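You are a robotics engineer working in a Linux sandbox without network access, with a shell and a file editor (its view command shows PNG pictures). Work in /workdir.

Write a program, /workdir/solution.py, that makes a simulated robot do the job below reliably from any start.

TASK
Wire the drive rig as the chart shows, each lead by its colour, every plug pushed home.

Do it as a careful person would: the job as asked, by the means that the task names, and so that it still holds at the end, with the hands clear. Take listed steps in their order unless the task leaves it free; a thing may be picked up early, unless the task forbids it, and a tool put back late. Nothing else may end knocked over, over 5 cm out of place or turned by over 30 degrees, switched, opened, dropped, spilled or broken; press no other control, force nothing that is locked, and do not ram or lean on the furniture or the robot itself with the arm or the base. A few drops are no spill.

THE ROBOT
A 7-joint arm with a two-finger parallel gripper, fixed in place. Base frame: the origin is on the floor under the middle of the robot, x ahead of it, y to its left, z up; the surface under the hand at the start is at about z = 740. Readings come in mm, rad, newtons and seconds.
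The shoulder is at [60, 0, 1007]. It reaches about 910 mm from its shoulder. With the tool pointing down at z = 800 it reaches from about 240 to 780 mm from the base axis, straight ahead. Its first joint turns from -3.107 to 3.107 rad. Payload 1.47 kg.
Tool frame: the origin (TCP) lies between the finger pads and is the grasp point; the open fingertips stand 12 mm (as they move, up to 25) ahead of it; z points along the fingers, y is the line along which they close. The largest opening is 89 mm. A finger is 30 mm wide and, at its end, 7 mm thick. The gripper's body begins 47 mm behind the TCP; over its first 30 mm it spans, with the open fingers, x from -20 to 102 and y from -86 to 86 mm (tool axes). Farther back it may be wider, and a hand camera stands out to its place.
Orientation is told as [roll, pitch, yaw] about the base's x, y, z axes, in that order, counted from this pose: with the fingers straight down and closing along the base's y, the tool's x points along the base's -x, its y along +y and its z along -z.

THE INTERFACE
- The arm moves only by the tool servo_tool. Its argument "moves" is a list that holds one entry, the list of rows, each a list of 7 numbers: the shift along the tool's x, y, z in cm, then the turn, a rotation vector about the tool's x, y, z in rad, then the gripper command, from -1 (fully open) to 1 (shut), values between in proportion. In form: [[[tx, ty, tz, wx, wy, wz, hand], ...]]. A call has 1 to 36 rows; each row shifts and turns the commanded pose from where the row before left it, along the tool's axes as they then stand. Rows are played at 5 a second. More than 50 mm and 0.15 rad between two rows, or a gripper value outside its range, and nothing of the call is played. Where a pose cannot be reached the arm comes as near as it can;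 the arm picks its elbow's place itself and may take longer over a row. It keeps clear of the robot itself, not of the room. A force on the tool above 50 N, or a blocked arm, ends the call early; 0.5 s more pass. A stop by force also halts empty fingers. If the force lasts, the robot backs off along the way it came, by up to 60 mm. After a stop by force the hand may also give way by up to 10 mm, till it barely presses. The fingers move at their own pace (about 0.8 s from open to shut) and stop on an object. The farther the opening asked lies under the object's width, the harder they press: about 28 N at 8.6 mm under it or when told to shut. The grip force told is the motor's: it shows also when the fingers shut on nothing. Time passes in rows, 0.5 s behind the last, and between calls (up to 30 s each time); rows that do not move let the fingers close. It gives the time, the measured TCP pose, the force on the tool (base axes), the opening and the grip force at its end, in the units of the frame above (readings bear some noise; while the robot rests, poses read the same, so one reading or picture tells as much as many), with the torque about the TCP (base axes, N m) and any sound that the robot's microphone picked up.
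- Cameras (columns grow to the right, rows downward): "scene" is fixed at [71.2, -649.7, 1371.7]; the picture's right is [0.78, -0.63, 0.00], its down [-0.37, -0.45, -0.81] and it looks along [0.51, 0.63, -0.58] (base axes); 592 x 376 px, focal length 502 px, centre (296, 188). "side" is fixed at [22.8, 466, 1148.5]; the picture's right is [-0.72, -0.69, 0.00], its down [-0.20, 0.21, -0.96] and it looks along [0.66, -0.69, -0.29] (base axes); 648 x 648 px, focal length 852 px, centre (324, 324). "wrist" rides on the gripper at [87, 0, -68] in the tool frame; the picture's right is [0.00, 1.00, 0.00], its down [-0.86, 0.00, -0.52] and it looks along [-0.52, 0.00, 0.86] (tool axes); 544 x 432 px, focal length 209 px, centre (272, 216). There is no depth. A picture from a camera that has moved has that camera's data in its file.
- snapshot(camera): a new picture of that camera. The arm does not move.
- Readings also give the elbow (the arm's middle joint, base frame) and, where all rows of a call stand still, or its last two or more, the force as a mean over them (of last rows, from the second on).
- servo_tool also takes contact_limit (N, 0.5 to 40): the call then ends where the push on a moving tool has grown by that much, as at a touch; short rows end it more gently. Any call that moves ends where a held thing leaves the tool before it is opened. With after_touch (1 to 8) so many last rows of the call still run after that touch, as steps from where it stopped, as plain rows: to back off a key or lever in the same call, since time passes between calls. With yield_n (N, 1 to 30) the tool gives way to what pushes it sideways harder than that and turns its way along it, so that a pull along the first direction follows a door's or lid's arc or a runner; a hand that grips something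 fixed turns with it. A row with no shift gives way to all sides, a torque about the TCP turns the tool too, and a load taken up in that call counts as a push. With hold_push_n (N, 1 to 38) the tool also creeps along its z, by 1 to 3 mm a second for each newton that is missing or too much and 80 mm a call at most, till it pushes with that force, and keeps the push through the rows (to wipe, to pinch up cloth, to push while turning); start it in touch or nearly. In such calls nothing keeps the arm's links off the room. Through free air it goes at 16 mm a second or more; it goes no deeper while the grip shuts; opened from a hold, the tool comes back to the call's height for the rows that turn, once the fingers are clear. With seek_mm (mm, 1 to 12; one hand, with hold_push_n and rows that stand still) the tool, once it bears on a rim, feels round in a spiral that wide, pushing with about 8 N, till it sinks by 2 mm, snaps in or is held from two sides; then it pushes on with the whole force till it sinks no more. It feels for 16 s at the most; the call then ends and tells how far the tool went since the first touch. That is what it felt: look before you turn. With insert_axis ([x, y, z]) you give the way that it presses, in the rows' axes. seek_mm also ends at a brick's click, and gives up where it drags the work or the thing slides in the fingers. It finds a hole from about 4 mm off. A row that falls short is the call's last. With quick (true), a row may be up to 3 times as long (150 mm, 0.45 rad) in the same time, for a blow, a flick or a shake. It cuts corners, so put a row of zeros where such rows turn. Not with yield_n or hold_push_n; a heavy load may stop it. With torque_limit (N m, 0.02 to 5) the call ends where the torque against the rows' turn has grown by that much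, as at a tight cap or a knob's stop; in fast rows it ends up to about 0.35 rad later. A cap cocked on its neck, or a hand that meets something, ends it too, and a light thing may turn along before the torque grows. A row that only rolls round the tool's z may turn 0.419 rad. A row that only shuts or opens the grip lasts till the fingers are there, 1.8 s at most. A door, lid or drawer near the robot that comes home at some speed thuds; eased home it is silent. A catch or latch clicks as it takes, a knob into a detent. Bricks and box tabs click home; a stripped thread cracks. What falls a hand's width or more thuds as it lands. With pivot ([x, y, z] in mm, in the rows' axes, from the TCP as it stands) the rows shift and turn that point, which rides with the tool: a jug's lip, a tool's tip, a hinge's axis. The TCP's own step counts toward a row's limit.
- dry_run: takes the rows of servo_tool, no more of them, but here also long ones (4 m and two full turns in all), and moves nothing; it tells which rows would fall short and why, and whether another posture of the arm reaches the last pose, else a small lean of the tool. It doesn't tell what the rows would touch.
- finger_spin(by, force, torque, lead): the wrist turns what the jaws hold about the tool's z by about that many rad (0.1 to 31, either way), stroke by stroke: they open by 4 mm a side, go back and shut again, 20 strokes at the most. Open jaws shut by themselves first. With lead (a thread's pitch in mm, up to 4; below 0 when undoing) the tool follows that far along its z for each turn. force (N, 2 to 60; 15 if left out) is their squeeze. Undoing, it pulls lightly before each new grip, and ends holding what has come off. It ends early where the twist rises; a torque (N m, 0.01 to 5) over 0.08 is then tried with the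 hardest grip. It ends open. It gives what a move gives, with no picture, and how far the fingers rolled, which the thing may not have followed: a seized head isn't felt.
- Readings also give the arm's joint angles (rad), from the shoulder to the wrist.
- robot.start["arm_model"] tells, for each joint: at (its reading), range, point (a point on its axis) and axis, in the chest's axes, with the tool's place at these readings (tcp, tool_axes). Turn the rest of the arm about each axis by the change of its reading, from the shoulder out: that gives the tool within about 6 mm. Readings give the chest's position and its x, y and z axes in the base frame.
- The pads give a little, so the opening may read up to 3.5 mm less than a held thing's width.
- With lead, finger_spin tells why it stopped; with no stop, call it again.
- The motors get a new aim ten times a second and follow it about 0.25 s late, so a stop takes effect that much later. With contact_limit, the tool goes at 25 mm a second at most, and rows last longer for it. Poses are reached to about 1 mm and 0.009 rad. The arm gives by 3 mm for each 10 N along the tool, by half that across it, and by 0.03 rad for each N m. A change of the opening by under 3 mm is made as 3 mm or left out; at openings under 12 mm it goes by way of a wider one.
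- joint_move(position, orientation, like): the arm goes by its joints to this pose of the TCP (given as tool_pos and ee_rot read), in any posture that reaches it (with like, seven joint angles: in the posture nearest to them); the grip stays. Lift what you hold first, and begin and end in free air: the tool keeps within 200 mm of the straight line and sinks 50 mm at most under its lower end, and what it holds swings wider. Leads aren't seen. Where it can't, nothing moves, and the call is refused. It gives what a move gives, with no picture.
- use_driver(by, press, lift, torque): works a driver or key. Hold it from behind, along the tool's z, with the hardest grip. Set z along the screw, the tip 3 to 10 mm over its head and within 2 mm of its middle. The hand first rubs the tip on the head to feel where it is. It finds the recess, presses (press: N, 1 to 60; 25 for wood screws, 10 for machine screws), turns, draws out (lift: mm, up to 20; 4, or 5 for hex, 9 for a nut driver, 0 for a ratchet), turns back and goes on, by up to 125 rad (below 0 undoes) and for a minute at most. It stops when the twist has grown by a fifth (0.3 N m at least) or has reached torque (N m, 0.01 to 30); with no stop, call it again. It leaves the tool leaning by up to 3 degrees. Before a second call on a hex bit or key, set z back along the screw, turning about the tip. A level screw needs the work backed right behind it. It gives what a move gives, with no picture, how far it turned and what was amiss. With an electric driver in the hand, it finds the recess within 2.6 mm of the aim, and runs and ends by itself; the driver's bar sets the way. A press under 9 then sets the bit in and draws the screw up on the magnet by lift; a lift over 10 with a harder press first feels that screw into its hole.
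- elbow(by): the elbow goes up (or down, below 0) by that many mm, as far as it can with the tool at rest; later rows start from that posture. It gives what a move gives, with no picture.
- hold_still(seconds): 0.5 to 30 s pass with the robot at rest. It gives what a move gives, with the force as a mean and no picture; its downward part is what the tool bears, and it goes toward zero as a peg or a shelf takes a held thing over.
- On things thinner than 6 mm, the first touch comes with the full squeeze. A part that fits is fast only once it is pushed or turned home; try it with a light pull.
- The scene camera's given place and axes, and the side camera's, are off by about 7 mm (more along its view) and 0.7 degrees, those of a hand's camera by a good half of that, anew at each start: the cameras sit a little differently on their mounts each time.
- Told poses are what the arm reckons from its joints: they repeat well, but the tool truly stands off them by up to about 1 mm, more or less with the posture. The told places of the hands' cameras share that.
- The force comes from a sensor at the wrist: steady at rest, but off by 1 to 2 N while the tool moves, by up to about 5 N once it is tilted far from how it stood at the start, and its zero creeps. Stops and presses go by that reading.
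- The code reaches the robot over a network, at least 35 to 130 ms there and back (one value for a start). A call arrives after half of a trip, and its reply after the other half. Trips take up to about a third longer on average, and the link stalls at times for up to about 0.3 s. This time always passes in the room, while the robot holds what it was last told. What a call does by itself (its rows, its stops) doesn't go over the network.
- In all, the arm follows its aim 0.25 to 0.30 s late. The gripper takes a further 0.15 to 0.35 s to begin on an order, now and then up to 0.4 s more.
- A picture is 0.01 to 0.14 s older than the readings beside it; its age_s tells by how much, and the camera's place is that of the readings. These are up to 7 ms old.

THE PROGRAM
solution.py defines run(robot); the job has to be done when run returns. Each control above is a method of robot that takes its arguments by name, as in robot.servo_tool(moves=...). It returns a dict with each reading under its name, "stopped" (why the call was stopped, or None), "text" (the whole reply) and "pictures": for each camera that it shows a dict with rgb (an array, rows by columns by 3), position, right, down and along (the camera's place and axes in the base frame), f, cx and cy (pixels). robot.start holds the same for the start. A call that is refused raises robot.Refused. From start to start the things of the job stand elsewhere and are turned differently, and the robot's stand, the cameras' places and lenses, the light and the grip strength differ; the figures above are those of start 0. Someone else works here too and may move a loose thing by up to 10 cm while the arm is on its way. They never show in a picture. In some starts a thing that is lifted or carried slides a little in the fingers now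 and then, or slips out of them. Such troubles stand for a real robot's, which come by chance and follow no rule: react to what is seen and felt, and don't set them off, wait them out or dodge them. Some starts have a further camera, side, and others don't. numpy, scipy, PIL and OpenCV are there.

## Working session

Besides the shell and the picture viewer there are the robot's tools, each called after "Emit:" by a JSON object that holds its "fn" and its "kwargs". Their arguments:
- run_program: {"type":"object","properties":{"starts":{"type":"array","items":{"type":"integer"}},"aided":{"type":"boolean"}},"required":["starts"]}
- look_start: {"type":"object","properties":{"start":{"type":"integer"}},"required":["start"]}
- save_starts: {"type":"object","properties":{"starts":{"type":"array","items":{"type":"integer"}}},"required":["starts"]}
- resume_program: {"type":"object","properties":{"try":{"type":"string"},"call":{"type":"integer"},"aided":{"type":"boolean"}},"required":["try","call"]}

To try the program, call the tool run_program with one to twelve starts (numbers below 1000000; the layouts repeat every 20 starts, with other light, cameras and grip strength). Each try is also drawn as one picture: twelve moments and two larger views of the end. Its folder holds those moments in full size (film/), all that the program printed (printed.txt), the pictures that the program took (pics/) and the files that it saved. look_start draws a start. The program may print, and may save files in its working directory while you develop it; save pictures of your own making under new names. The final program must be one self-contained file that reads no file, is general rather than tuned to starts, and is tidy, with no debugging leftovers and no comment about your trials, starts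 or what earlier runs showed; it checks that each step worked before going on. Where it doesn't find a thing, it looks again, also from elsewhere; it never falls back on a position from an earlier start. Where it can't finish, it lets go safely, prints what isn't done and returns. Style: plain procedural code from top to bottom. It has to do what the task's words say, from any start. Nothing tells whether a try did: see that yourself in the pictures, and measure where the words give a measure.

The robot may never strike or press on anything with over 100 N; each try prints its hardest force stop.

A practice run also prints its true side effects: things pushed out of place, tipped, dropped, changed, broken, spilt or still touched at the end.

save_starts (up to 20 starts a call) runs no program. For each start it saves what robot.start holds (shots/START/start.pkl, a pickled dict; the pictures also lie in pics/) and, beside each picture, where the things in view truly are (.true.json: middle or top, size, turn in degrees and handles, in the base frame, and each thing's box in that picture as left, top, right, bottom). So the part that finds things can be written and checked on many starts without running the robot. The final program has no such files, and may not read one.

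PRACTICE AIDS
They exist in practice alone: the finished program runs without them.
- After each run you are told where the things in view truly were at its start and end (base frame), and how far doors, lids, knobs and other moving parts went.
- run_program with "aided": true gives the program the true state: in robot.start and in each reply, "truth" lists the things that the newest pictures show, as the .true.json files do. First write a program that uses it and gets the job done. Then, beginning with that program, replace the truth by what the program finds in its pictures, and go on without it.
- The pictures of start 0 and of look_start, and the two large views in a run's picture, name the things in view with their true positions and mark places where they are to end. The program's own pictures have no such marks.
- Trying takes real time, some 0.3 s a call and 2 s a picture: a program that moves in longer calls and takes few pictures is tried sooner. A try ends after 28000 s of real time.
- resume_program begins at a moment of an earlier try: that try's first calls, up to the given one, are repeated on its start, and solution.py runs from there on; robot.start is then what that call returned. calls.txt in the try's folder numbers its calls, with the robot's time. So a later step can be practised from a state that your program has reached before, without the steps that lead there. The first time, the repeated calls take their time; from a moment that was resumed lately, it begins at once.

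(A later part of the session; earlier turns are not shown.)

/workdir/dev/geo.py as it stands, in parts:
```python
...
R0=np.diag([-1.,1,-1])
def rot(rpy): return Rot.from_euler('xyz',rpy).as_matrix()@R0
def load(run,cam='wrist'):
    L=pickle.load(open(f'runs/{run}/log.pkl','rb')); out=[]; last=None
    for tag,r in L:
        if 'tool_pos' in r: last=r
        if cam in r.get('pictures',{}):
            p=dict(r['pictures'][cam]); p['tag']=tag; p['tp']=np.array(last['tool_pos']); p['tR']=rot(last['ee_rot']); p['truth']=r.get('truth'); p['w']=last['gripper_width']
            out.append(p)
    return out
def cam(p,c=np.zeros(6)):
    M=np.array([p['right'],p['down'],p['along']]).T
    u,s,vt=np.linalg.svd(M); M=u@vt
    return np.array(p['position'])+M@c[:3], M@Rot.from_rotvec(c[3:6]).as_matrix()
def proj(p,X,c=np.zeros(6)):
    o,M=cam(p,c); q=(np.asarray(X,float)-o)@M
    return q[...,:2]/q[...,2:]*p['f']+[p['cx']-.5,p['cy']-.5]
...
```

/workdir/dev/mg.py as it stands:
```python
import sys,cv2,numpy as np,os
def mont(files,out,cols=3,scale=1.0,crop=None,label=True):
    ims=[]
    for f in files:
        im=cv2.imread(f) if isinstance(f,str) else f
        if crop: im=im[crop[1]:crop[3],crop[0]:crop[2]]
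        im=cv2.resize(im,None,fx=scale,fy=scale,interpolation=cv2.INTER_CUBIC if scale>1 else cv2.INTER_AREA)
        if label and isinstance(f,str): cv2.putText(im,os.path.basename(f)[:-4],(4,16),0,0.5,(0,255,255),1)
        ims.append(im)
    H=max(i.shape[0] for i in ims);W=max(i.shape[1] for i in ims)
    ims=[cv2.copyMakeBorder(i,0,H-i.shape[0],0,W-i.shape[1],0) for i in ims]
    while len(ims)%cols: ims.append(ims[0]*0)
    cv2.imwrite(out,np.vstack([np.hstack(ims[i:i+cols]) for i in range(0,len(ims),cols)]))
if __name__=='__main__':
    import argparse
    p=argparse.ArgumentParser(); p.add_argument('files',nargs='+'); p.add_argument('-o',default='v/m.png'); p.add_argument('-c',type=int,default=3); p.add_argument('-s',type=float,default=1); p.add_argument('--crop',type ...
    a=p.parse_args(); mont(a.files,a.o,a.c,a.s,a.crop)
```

View /workdir/start0/pics/000_scene.png

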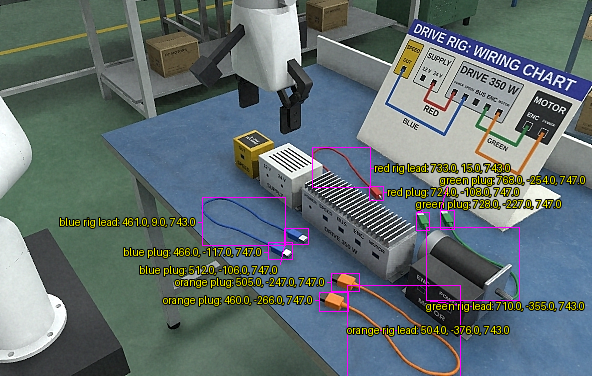

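View /workdir/start0/pics/000_wrist.png

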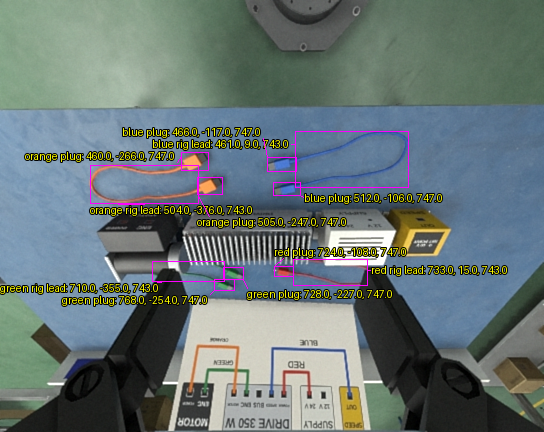

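```bash
cd /workdir; ls shots/18/pics; python3 dev/mg.py shots/18/pics/*scene.png shots/19/pics/*scene.png -c 2 -s 1.5 -o v/m.png; python3 dev/mg.py shots/{0,1,2,3,4,5,6,7,8,9,10,11,12,13,14,15,16,17,18,19}/pics/*wrist.png -c 5 -s 0.72 -o v/m2.png
python3 - <<'E'
import pickle,json,numpy as np,glob
for s in range(20):
    st=pickle.load(open(f'shots/{s}/start.pkl','rb'))
    T={}
    for f in glob.glob(f'shots/{s}/pics/*.true.json'):
        j=json.load(open(f)); j=j if isinstance(j,list) else j.get('things',j)
        for t in j: T[(t['name'],tuple(t.get('centre',t.get('top',[]))))]=t
    print(s,st['tool_pos'],st['ee_rot'],list(st['pictures']))
    print('   ',[(k[0].split()[0][0],[int(x) for x in k[1][:2]],int(t['yaw']+90)) for k,t in sorted(T.items()) if 'plug' in k[0]])
print(set(k[0] for k in T))
E
```

```text
000_scene.json
000_scene.png
000_scene.true.json
000_side.json
000_side.png
000_side.true.json
000_wrist.json
000_wrist.png
000_wrist.true.json
0 [443.2, -133.1, 1039.8] [0.0, 0.0, -0.002] ['scene', 'wrist', 'side']
    [('b', [466, -117], -77), ('b', [512, -106], -77), ('g', [728, -227], 56), ('g', [768, -254], 56), ('o', [460, -266], 113), ('o', [505, -247], 113), ('r', [724, -108], 255)]
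1 [376.4, 107.0, 1064.2] [-0.002, 0.0, -0.002] ['scene', 'wrist', 'side']
    [('b', [335, -26], -80), ('b', [382, -18], -80), ('g', [589, -65], 97), ('g', [637, -59], 97), ('o', [324, -143], 68), ('o', [368, -161], 68), ('r', [591, 43], 270), ('r', [639, 43], 270)]
2 [479.6, 232.6, 1120.0] [0.0, 0.0, 0.0] ['scene', 'wrist', 'side']
    [('b', [282, 81], 266), ('b', [330, 78], 266), ('g', [470, -136], 123), ('g', [510, -110], 123), ('o', [242, -37], 81), ('o', [290, -45], 81), ('r', [460, 47], 255), ('r', [507, 34], 255)]
3 [380.5, -248.0, 1072.1] [0.002, 0.004, 0.005] ['scene', 'wrist', 'side']
    [('b', [376, 45], 251), ('b', [422, 29], 251), ('g', [661, -122], 76), ('g', [708, -134], 76), ('o', [386, -94], 127), ('o', [424, -66], 127), ('r', [649, 70], 247), ('r', [693, 51], 247)]
4 [479.4, -222.9, 1119.3] [-0.002, -0.002, -0.002] ['scene', 'wrist', 'side']
    [('b', [415, -70], 264), ('b', [463, -74], 264), ('g', [682, -138], 121), ('g', [723, -113], 121), ('o', [390, -213], 84), ('o', [437, -218], 84), ('r', [619, -3], -85), ('r', [667, 1], -85)]
5 [409.5, -215.8, 1041.7] [0.0, 0.0, 0.0] ['scene', 'wrist', 'side']
    [('b', [422, -77], -61), ('b', [464, -53], -61), ('g', [618, -211], 78), ('g', [665, -221], 78), ('o', [434, -231], 95), ('o', [482, -226], 95), ('r', [606, -80], 265), ('r', [654, -84], 265)]
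6 [214.8, -314.9, 1058.8] [0.002, -0.002, 0.0] ['scene', 'wrist', 'side']
    [('b', [323, 6], 241), ('b', [365, -17], 241), ('g', [526, -168], 64), ('g', [569, -189], 64), ('o', [319, -256], 91), ('o', [367, -254], 91), ('r', [555, -55], -70), ('r', [600, -39], -70)]
7 [528.7, -75.3, 1031.2] [0.0, 0.0, 0.0] ['scene', 'wrist', 'side']
    [('b', [291, -220], -74), ('b', [337, -207], -74), ('g', [524, -296], 110), ('g', [569, -280], 110), ('o', [331, -341], 95), ('o', [378, -336], 95), ('r', [544, -154], 262), ('r', [592, -161], 262)]
8 [393.4, -243.7, 1052.3] [0.0, 0.0, 0.0] ['scene', 'wrist', 'side']
    [('b', [399, -88], -62), ('b', [441, -66], -62), ('g', [642, -27], 74), ('g', [688, -40], 73), ('o', [429, -197], 110), ('o', [474, -180], 110), ('r', [651, 83], -78)]
9 [389.2, 250.4, 1090.3] [0.0, 0.0, 0.0] ['scene', 'wrist', 'side']
    [('b', [239, 101], 260), ('b', [286, 93], 260), ('g', [509, -82], 123), ('g', [550, -56], 123), ('o', [263, -23], 64), ('o', [306, -44], 64), ('r', [500, 78], 268), ('r', [548, 77], 268)]
10 [271.3, -250.5, 1076.9] [0.0, -0.002, 0.0] ['scene', 'wrist', 'side']
    [('b', [374, 16], -53), ('b', [413, 45], -53), ('g', [661, -72], 74), ('g', [707, -85], 74), ('o', [405, -71], 76), ('o', [452, -83], 76), ('r', [640, 99], 257), ('r', [687, 88], 257)]
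11 [370.3, 121.3, 1121.8] [0.0, 0.0, 0.0] ['scene', 'wrist', 'side']
    [('b', [221, -77], 242), ('b', [264, -99], 242), ('g', [501, -149], 73), ('g', [547, -163], 73), ('o', [232, -223], 71), ('o', [277, -238], 71), ('r', [486, -68], -81), ('r', [534, -61], -81)]
12 [450.8, 59.5, 1070.1] [0.0, 0.0, 0.002] ['scene', 'wrist', 'side']
    [('b', [323, 6], -83), ('b', [371, 12], -83), ('g', [521, -142], 113), ('g', [565, -123], 113), ('o', [288, -118], 88), ('o', [336, -120], 88), ('r', [555, 27], 255), ('r', [601, 15], 255)]
13 [390.2, -34.4, 1098.0] [0.0, 0.0, 0.0] ['scene', 'wrist', 'side']
    [('b', [287, 11], 236), ('b', [327, -16], 236), ('g', [488, -221], 85), ('g', [536, -226], 85), ('o', [217, -178], 110), ('o', [262, -161], 110), ('r', [472, 16], -77), ('r', [518, 27], -77)]
14 [475.7, -32.0, 1058.2] [0.0, 0.0, -0.002] ['scene', 'wrist', 'side']
    [('b', [277, -156], -86), ('b', [325, -153], -86), ('g', [559, -326], 120), ('g', [601, -302], 120), ('o', [307, -269], 105), ('o', [354, -257], 105), ('r', [550, -126], 266), ('r', [598, -130], 266)]
15 [390.8, 25.5, 1060.6] [0.0, 0.0, -0.002] ['scene', 'wrist', 'side']
    [('b', [354, 11], -87), ('b', [402, 14], -87), ('g', [562, -75], 98), ('g', [609, -69], 97), ('o', [375, -101], 77), ('o', [421, -112], 77), ('r', [558, 21], 269), ('r', [606, 20], 269)]
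16 [387.9, 75.1, 1085.1] [0.002, 0.004, 0.002] ['scene', 'wrist', 'side']
    [('b', [284, -50], 245), ('b', [328, -70], 245), ('g', [564, -159], 95), ('g', [612, -154], 95), ('o', [267, -153], 78), ('o', [313, -163], 78), ('r', [518, -23], -74), ('r', [564, -10], -74)]
17 [370.0, 345.1, 1020.9] [0.0, 0.0, 0.0] ['scene', 'wrist', 'side']
    [('b', [378, 47], -63), ('b', [420, 69], -63), ('g', [650, -52], 120), ('g', [691, -28], 120), ('o', [368, -73], 101), ('o', [416, -64], 101), ('r', [640, 113], -76), ('r', [686, 125], -76)]
18 [301.6, -370.8, 1069.6] [0.002, 0.0, 0.0] ['scene', 'wrist', 'side']
    [('b', [345, -159], -61), ('b', [387, -136], -61), ('g', [607, -243], 72), ('g', [653, -258], 72), ('o', [333, -287], 79), ('o', [381, -297], 79), ('r', [616, -133], 231), ('r', [653, -163], 231)]
19 [164.7, -331.6, 1027.9] [-0.002, -0.002, 0.0] ['scene', 'wrist', 'side']
    [('b', [403, -194], 260), ('b', [450, -202], 259), ('g', [628, -248], 99), ('g', [675, -240], 99), ('o', [414, -319], 76), ('o', [461, -330], 76), ('r', [648, -175], -65), ('r', [691, -155], -65)]
{'red rig lead', 'blue rig lead', 'orange plug', 'orange rig lead', 'red plug', 'green plug', 'green rig lead', 'blue plug'}
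```

View /workdir/v/m.png

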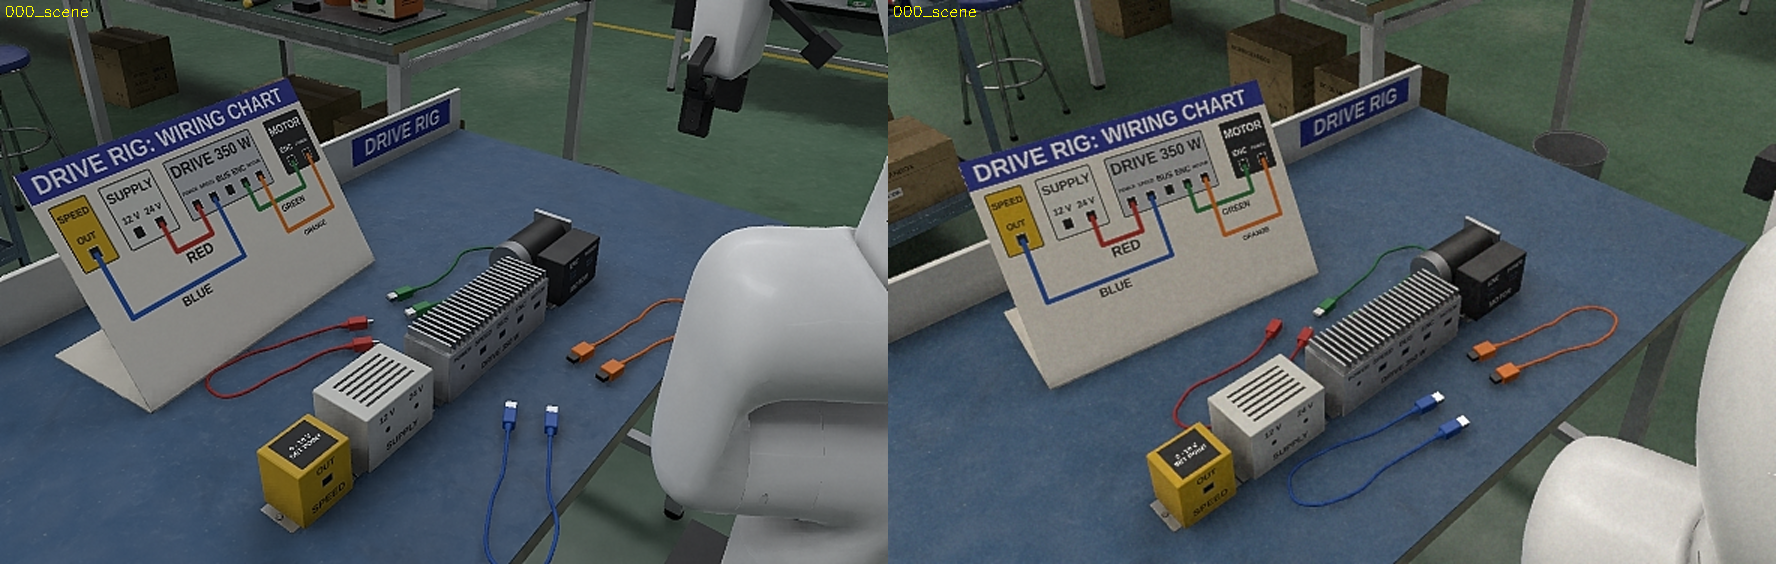

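View /workdir/v/m2.png

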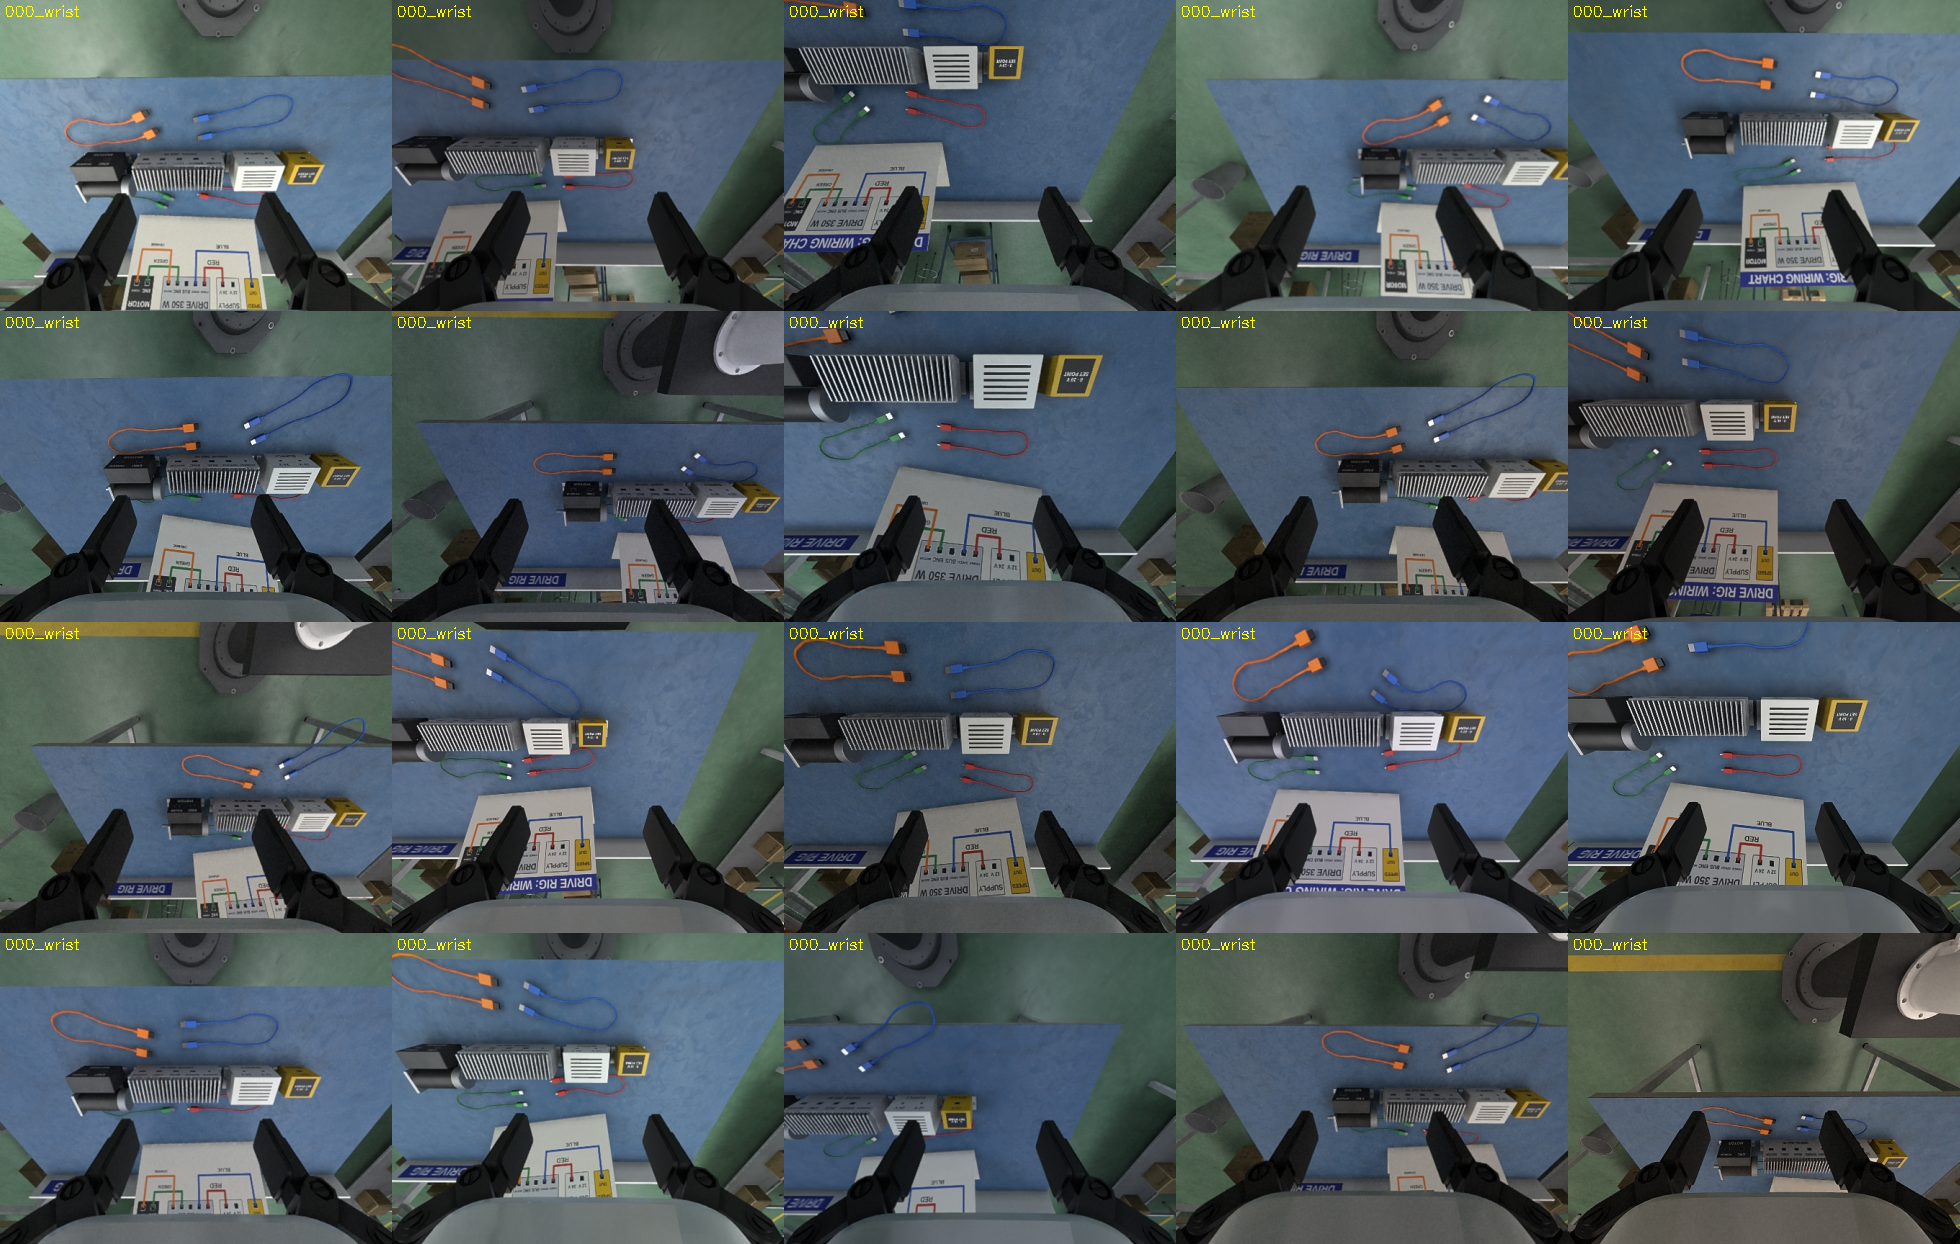

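```bash
cd /workdir; python3 - <<'E'
import pickle,json,numpy as np,glob,sys
sys.path.insert(0,'dev')
from geo import *
for s in range(20):
    st=pickle.load(open(f'shots/{s}/start.pkl','rb'))
    T={}
    for f in glob.glob(f'shots/{s}/pics/*.true.json'):
        j=json.load(open(f)); j=j if isinstance(j,list) else j.get('things',j)
        for t in j: T[(t['name'],tuple(t.get('centre',t.get('top',[]))))]=t
    p=st['pictures']['wrist']; o,M=cam(p); R=rot(st['ee_rot'])
    print(s,st['chest position'],set(k[1][2] for k in T if 'plug' in k[0]),p['rgb'].shape,p['f'],p['cx'],p['cy'],np.round(R.T@(o-st['tool_pos']),1),np.round(R.T@M[:,2],2),st['gripper_width'], np.round(st['arm_model']['joints'][1]['point'],0) if 'joints' in st['arm_model'] else '')
print(st.keys()); print(st['arm_model']); print(list(T.values())[:3]); print(st['text'])
E
```

```text
0 [-0.2, -0.1, 1007.0] {747.0} (432, 544, 3) 209.2 272.0 216.0 [ 87.2  -0.1 -68.3] [-0.52  0.    0.86] 88.8 
1 [-0.0, 0.1, 1007.0] {747.0} (432, 544, 3) 209.2 272.0 216.0 [ 86.2   0.6 -68.2] [-0.52 -0.    0.86] 88.7 
2 [-0.0, 0.2, 1006.8] {747.0} (432, 544, 3) 209.2 272.0 216.0 [ 86.6   0.9 -68.4] [-0.52 -0.    0.86] 88.7 
3 [0.0, -0.1, 1007.1] {747.0} (432, 544, 3) 209.2 272.0 216.0 [ 86.9  -0.5 -68.2] [-0.52 -0.    0.86] 88.9 
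4 [-0.1, 0.2, 1007.2] {747.0} (432, 544, 3) 209.2 272.0 216.0 [ 87.    0.7 -68. ] [-0.51 -0.    0.86] 88.8 
5 [-0.2, 0.0, 1006.9] {747.0} (432, 544, 3) 209.2 272.0 216.0 [ 86.7   0.7 -68.1] [-0.52 -0.    0.86] 88.8 
6 [0.0, -0.1, 1006.9] {747.0} (432, 544, 3) 209.2 272.0 216.0 [ 86.1  -0.3 -67.7] [-0.52  0.    0.86] 88.7 
7 [-0.0, 0.2, 1007.0] {747.0} (432, 544, 3) 209.2 272.0 216.0 [ 87.4  -0.1 -67.7] [-0.52 -0.    0.86] 88.8 
8 [0.2, -0.0, 1007.0] {747.0} (432, 544, 3) 209.2 272.0 216.0 [ 87.1   0.3 -67.8] [-0.52  0.    0.86] 88.9 
9 [-0.0, 0.0, 1007.0] {747.0} (432, 544, 3) 209.2 272.0 216.0 [ 86.1   0.5 -67.9] [-0.52  0.    0.86] 88.8 
10 [0.1, 0.0, 1006.9] {747.0} (432, 544, 3) 209.2 272.0 216.0 [ 87.    0.7 -68.1] [-0.52 -0.    0.86] 88.7 
11 [-0.1, -0.1, 1007.0] {747.0} (432, 544, 3) 209.2 272.0 216.0 [ 85.9  -0.6 -68.2] [-0.52 -0.    0.86] 88.8 
12 [-0.1, 0.1, 1007.1] {747.0} (432, 544, 3) 209.2 272.0 216.0 [ 87.1  -0.5 -68.2] [-0.52 -0.    0.85] 88.8 
13 [-0.1, 0.1, 1007.0] {747.0} (432, 544, 3) 209.2 272.0 216.0 [ 86.7   0.4 -68.2] [-0.52  0.    0.86] 88.7 
14 [-0.1, 0.1, 1006.9] {747.0} (432, 544, 3) 209.2 272.0 216.0 [ 86.1   0.9 -68. ] [-0.52  0.    0.86] 88.8 
15 [0.1, 0.1, 1007.0] {747.0} (432, 544, 3) 209.2 272.0 216.0 [ 87.   -0.7 -68.1] [-0.52  0.    0.86] 88.9 
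16 [0.2, 0.1, 1007.0] {747.0} (432, 544, 3) 209.2 272.0 216.0 [ 87.1   0.5 -67.9] [-0.52 -0.    0.85] 88.8 
17 [0.0, -0.1, 1007.1] {747.0} (432, 544, 3) 209.2 272.0 216.0 [ 86.5  -0.6 -67.9] [-0.52 -0.    0.86] 88.8 
18 [-0.0, 0.1, 1007.1] {747.0} (432, 544, 3) 209.2 272.0 216.0 [ 86.9   0.2 -68.2] [-0.52 -0.    0.86] 88.9 
19 [0.0, 0.1, 1007.1] {747.0} (432, 544, 3) 209.2 272.0 216.0 [ 87.5  -0.  -68.1] [-0.52  0.    0.86] 88.8 
dict_keys(['stopped', 'text', 'clock', 'tool_pos', 'ee_rot', 'contact_force', 'torque', 'gripper_width', 'grip_force', 'joint angles', 'elbow', 'chest position', 'chest axes', 'pictures', 'arm_model'])
{'at': [-1.26135, -0.44698, -0.00367, 2.29581, 0.0, 1.2905, 1.87675], 'range': [[-3.05433, 3.05433], [-2.02458, 2.05949], [-3.05433, 3.05433], [-0.05236, 3.15905], [-3.05433, 3.05433], [-1.65806, 3.10669], [-3.05433, 3.05433]], 'point': [[60.0, 0.0, 0.0], [60.0, 0.0, 0.0], [21.4, 120.6, 264.2], [35.7, 75.5, 286.9], [141.4, -258.8, 267.4], [141.4, -258.8, 267.4], [164.5, -331.5, 170.6]], 'axis': [[0.0, 0.0, 1.0], [0.9525, 0.3045, 0.0], [-0.1316, 0.4117, 0.9018], [0.9535, 0.3014, 0.0016], [0.2902, -0.9167, -0.2745], [0.9535, 0.3014, 0.0016], [0.0022, -0.0016, -1.0]], 'slides': [False, False, False, False, False, False, False], 'tcp': [164.8, -331.7, 20.8], 'tool_axes': [[-1.0, -0.0002, -0.0022], [-0.0002, 1.0, -0.0016], [0.0022, -0.0016, -1.0]]}
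[{'name': 'blue rig lead', 'centre': [449.0, -77.0, 743.0], 'corners': [[484.0, -5.0, 742.0], [446.0, 5.0, 742.0], [407.0, -171.0, 747.0], [454.0, -180.0, 747.0]], 'top_z': 747.0, 'box': [266, 274, 366, 338]}, {'name': 'blue plug', 'centre': [403.0, -194.0, 747.0], 'size': [15.0, 14.0, 49.0], 'yaw': 170.0, 'tilt': 90, 'foot_top_z': [740.0, 754.0], 'box': [365, 277, 388, 294]}, {'name': 'blue plug', 'centre': [450.0, -202.0, 747.0], 'size': [15.0, 14.0, 49.0], 'yaw': 169.0, 'tilt': 90, 'foot_top_z': [740.0, 754.0], 'box': [348, 261, 371, 277]}]
clock: 0.0
tool_pos: [164.7, -331.6, 1027.9]
ee_rot: [-0.002, -0.002, 0.0]
contact_force: [0.0, 0.0, 0.0]
torque: [0.0, 0.0, 0.0]
gripper_width: 88.8
grip_force: 0.1
joint angles: [-1.262, -0.447, -0.003, 2.295, 0.0, 1.29, 1.876]
elbow: [36.2, 75.0, 1294.0]
chest position: [0.0, 0.1, 1007.1]
chest axes: [[1.0, -0.0002, 0.0], [0.0002, 1.0, 0.0], [0.0, 0.0, 1.0]]
```

```bash
cd /workdir; python3 - <<'E'
import sys; sys.path.insert(0,'dev')
from geo import *
from mg import mont
ims=[]
for run in ['005_start0','006_start0']:
    for p in load(run):
        print(run,p['tag'],np.round(p['tp']),p['w'])
        if p['tag'] in('pre','held','lift') or run[2]=='5':
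            ims.append(cv2.resize(p['rgb'][190:330,202:342,::-1],None,fx=2.8,fy=2.8,interpolation=cv2.INTER_CUBIC))
mont(ims[:15],'v/m.png',5)
for p in load('002_start0'): print(p['tag'],np.round(p['tp']),np.round(Rot.from_matrix(p['tR']@R0).as_rotvec(),2))
for p in load('003_start0'): print(p['tag'],np.round(p['tp']),np.round(Rot.from_matrix(p['tR']@R0).as_rotvec(),2))
E
```

```text
005_start0 start [ 443. -133. 1040.] 88.8
005_start0 pre [ 464. -110.  781.] 29.7
005_start0 held [ 465. -110.  766.] 15.1
005_start0 lift [ 465. -109.  816.] 15.1
005_start0 held [490. 135. 815.] 15.1
005_start0 front [523. 135. 800.] 15.1
005_start0 up [541. 135. 881.] 24.0
006_start0 start [ 443. -133. 1040.] 88.8
006_start0 pre [694. -94. 812.] 25.7
006_start0 held [685. -92. 773.] 15.7
006_start0 lift [707. -98. 870.] 15.7
006_start0 pre [ 725. -233.  807.] 24.3
006_start0 held [ 725. -233.  767.] 14.9
006_start0 lift [ 725. -232.  866.] 14.9
006_start0 o [ 620. -149.  950.] 24.0
start [ 443. -133. 1040.] [ 0.  0. -0.]
over [ 541. -120.  960.] [ 0.  0. -0.]
front120 [544. 121. 799.] [ 0.  0. -0.]
front20 [545.  19. 827.] [-0.01  0.    0.01]
front-80 [545. -80. 836.] [-0.01  0.    0.  ]
front-160 [ 548. -162.  836.] [ 0.01 -0.02  0.01]
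front-240 [ 546. -241.  834.] [ 0.03 -0.03  0.01]
front-330 [ 549. -327.  832.] [ 0.05 -0.03  0.03]
orange [ 520. -256.  785.] [ 0.    0.01 -0.  ]
orange tips [ 490. -257.  799.] [ 0.  -0.  -1.2]
orange tips [ 488. -258.  778.] [ 0.01 -0.01 -1.2 ]
blue [ 492. -109.  797.] [-0.    0.02  0.  ]
blue tips [ 487. -115.  778.] [-0.   -0.02  1.28]
red tips [ 720. -110.  849.] [-0.  -0.   1.3]
start [ 443. -133. 1040.] [ 0.  0. -0.]
cal [ 520. -120.  901.] [ 0.  0. -0.]
cal [500. -20. 861.] [ 0.  0. -0.]
cal [ 500. -220.  860.] [ 0.  0. -0.]
cal [ 500. -120.  881.] [ 0.  -0.4  0. ]
cal [ 500. -120.  880.] [0.3  0.04 0.3 ]
cal [ 500. -120.  880.] [-0.28 -0.12  0.79]
cal [ 500. -120.  880.] [-0.   -0.    1.57]
cal [ 520. -120.  900.] [-0.  -0.   2.4]
cal [ 520. -119.  900.] [-0.    0.01 -3.14]
cal [ 520. -120.  900.] [ 0.    0.   -2.28]
cal [ 500. -120.  881.] [ 0.    0.   -1.58]
cal [ 500. -120.  880.] [ 0.    0.   -0.78]
cal [ 500. -120.  880.] [-0.   -0.   -0.01]
cal [ 500. -250.  881.] [-0.  0.  0.]
cal [499. 100. 880.] [-0.  0.  0.]
w89 [449. 200. 820.] [-0.  0.  0.]
w60 [449. 200. 821.] [-0.  0.  0.]
w40 [449. 200. 821.] [-0.  0.  0.]
w25 [449. 200. 821.] [-0.  0.  0.]
w15 [449. 200. 821.] [-0.  0.  0.]
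w0 [449. 200. 821.] [-0.  0.  0.]
```

View /workdir/v/m.png

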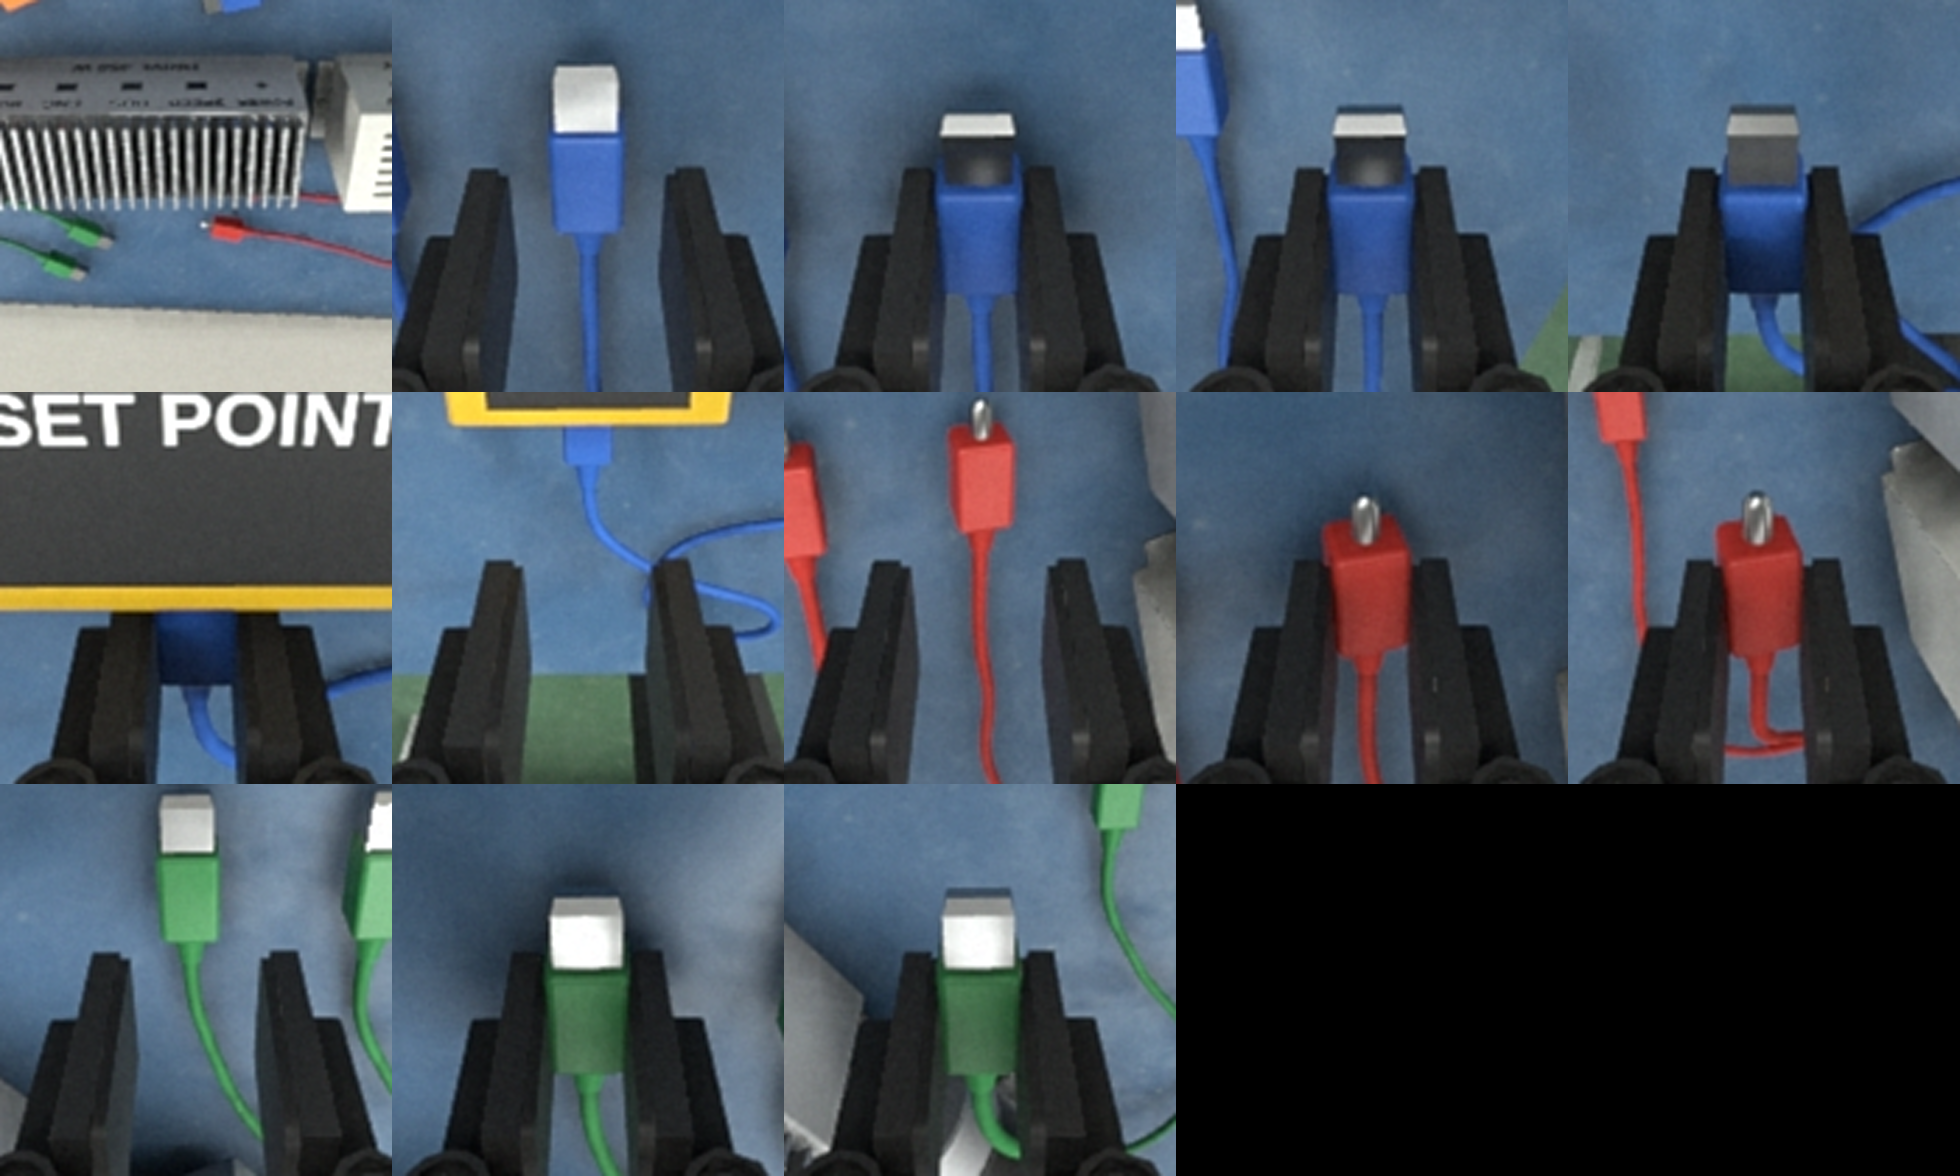

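```bash
cd /workdir; cat > dev/ov.py <<'E'
import sys; sys.path.insert(0,'dev')
from geo import *
from mg import mont
c=np.array([0.92,-3.65,5.46,0.0002,-0.0042,0.0085])
B=[(0,56,276,346,72),(0,80,140,250,74),(0,70,-110,110,85),(0,45,-257,-152,72),(45,115,-265,-135,80),(42,118,-273,-265,84)]
def draw(p,s=3):
    im=cv2.resize(p['rgb'][...,::-1],None,fx=s,fy=s,interpolation=cv2.INTER_CUBIC)
    im=(255*(im/255.)**0.7).astype(np.uint8)
    for x0,x1,y0,y1,h in B:
        V=np.array([[559.8+x,-175.5+y,740+z] for x in(x0,x1) for y in(y0,y1) for z in(0,h)])
        o,M=cam(p,c)
        if ((V-o)@M[:,2]).min()<10: continue
        U=(proj(p,V,c)+.5)*s-.5
        for i in range(8):
            for b in(1,2,4):
                if not i&b: cv2.line(im,tuple(np.int32(U[i]*16)),tuple(np.int32(U[i|b]*16)),(255,0,255),1,cv2.LINE_AA,4)
    return im
P=load('003_start0'); Q=load('006_start0'); R=load('002_start0')
ims=[draw(p,1.8) for p in (P[3],P[14],P[9],Q[4],Q[6],Q[7])]
mont(ims,'v/m.png',2)
E
python3 dev/ov.py
```

```text
(no output)
```

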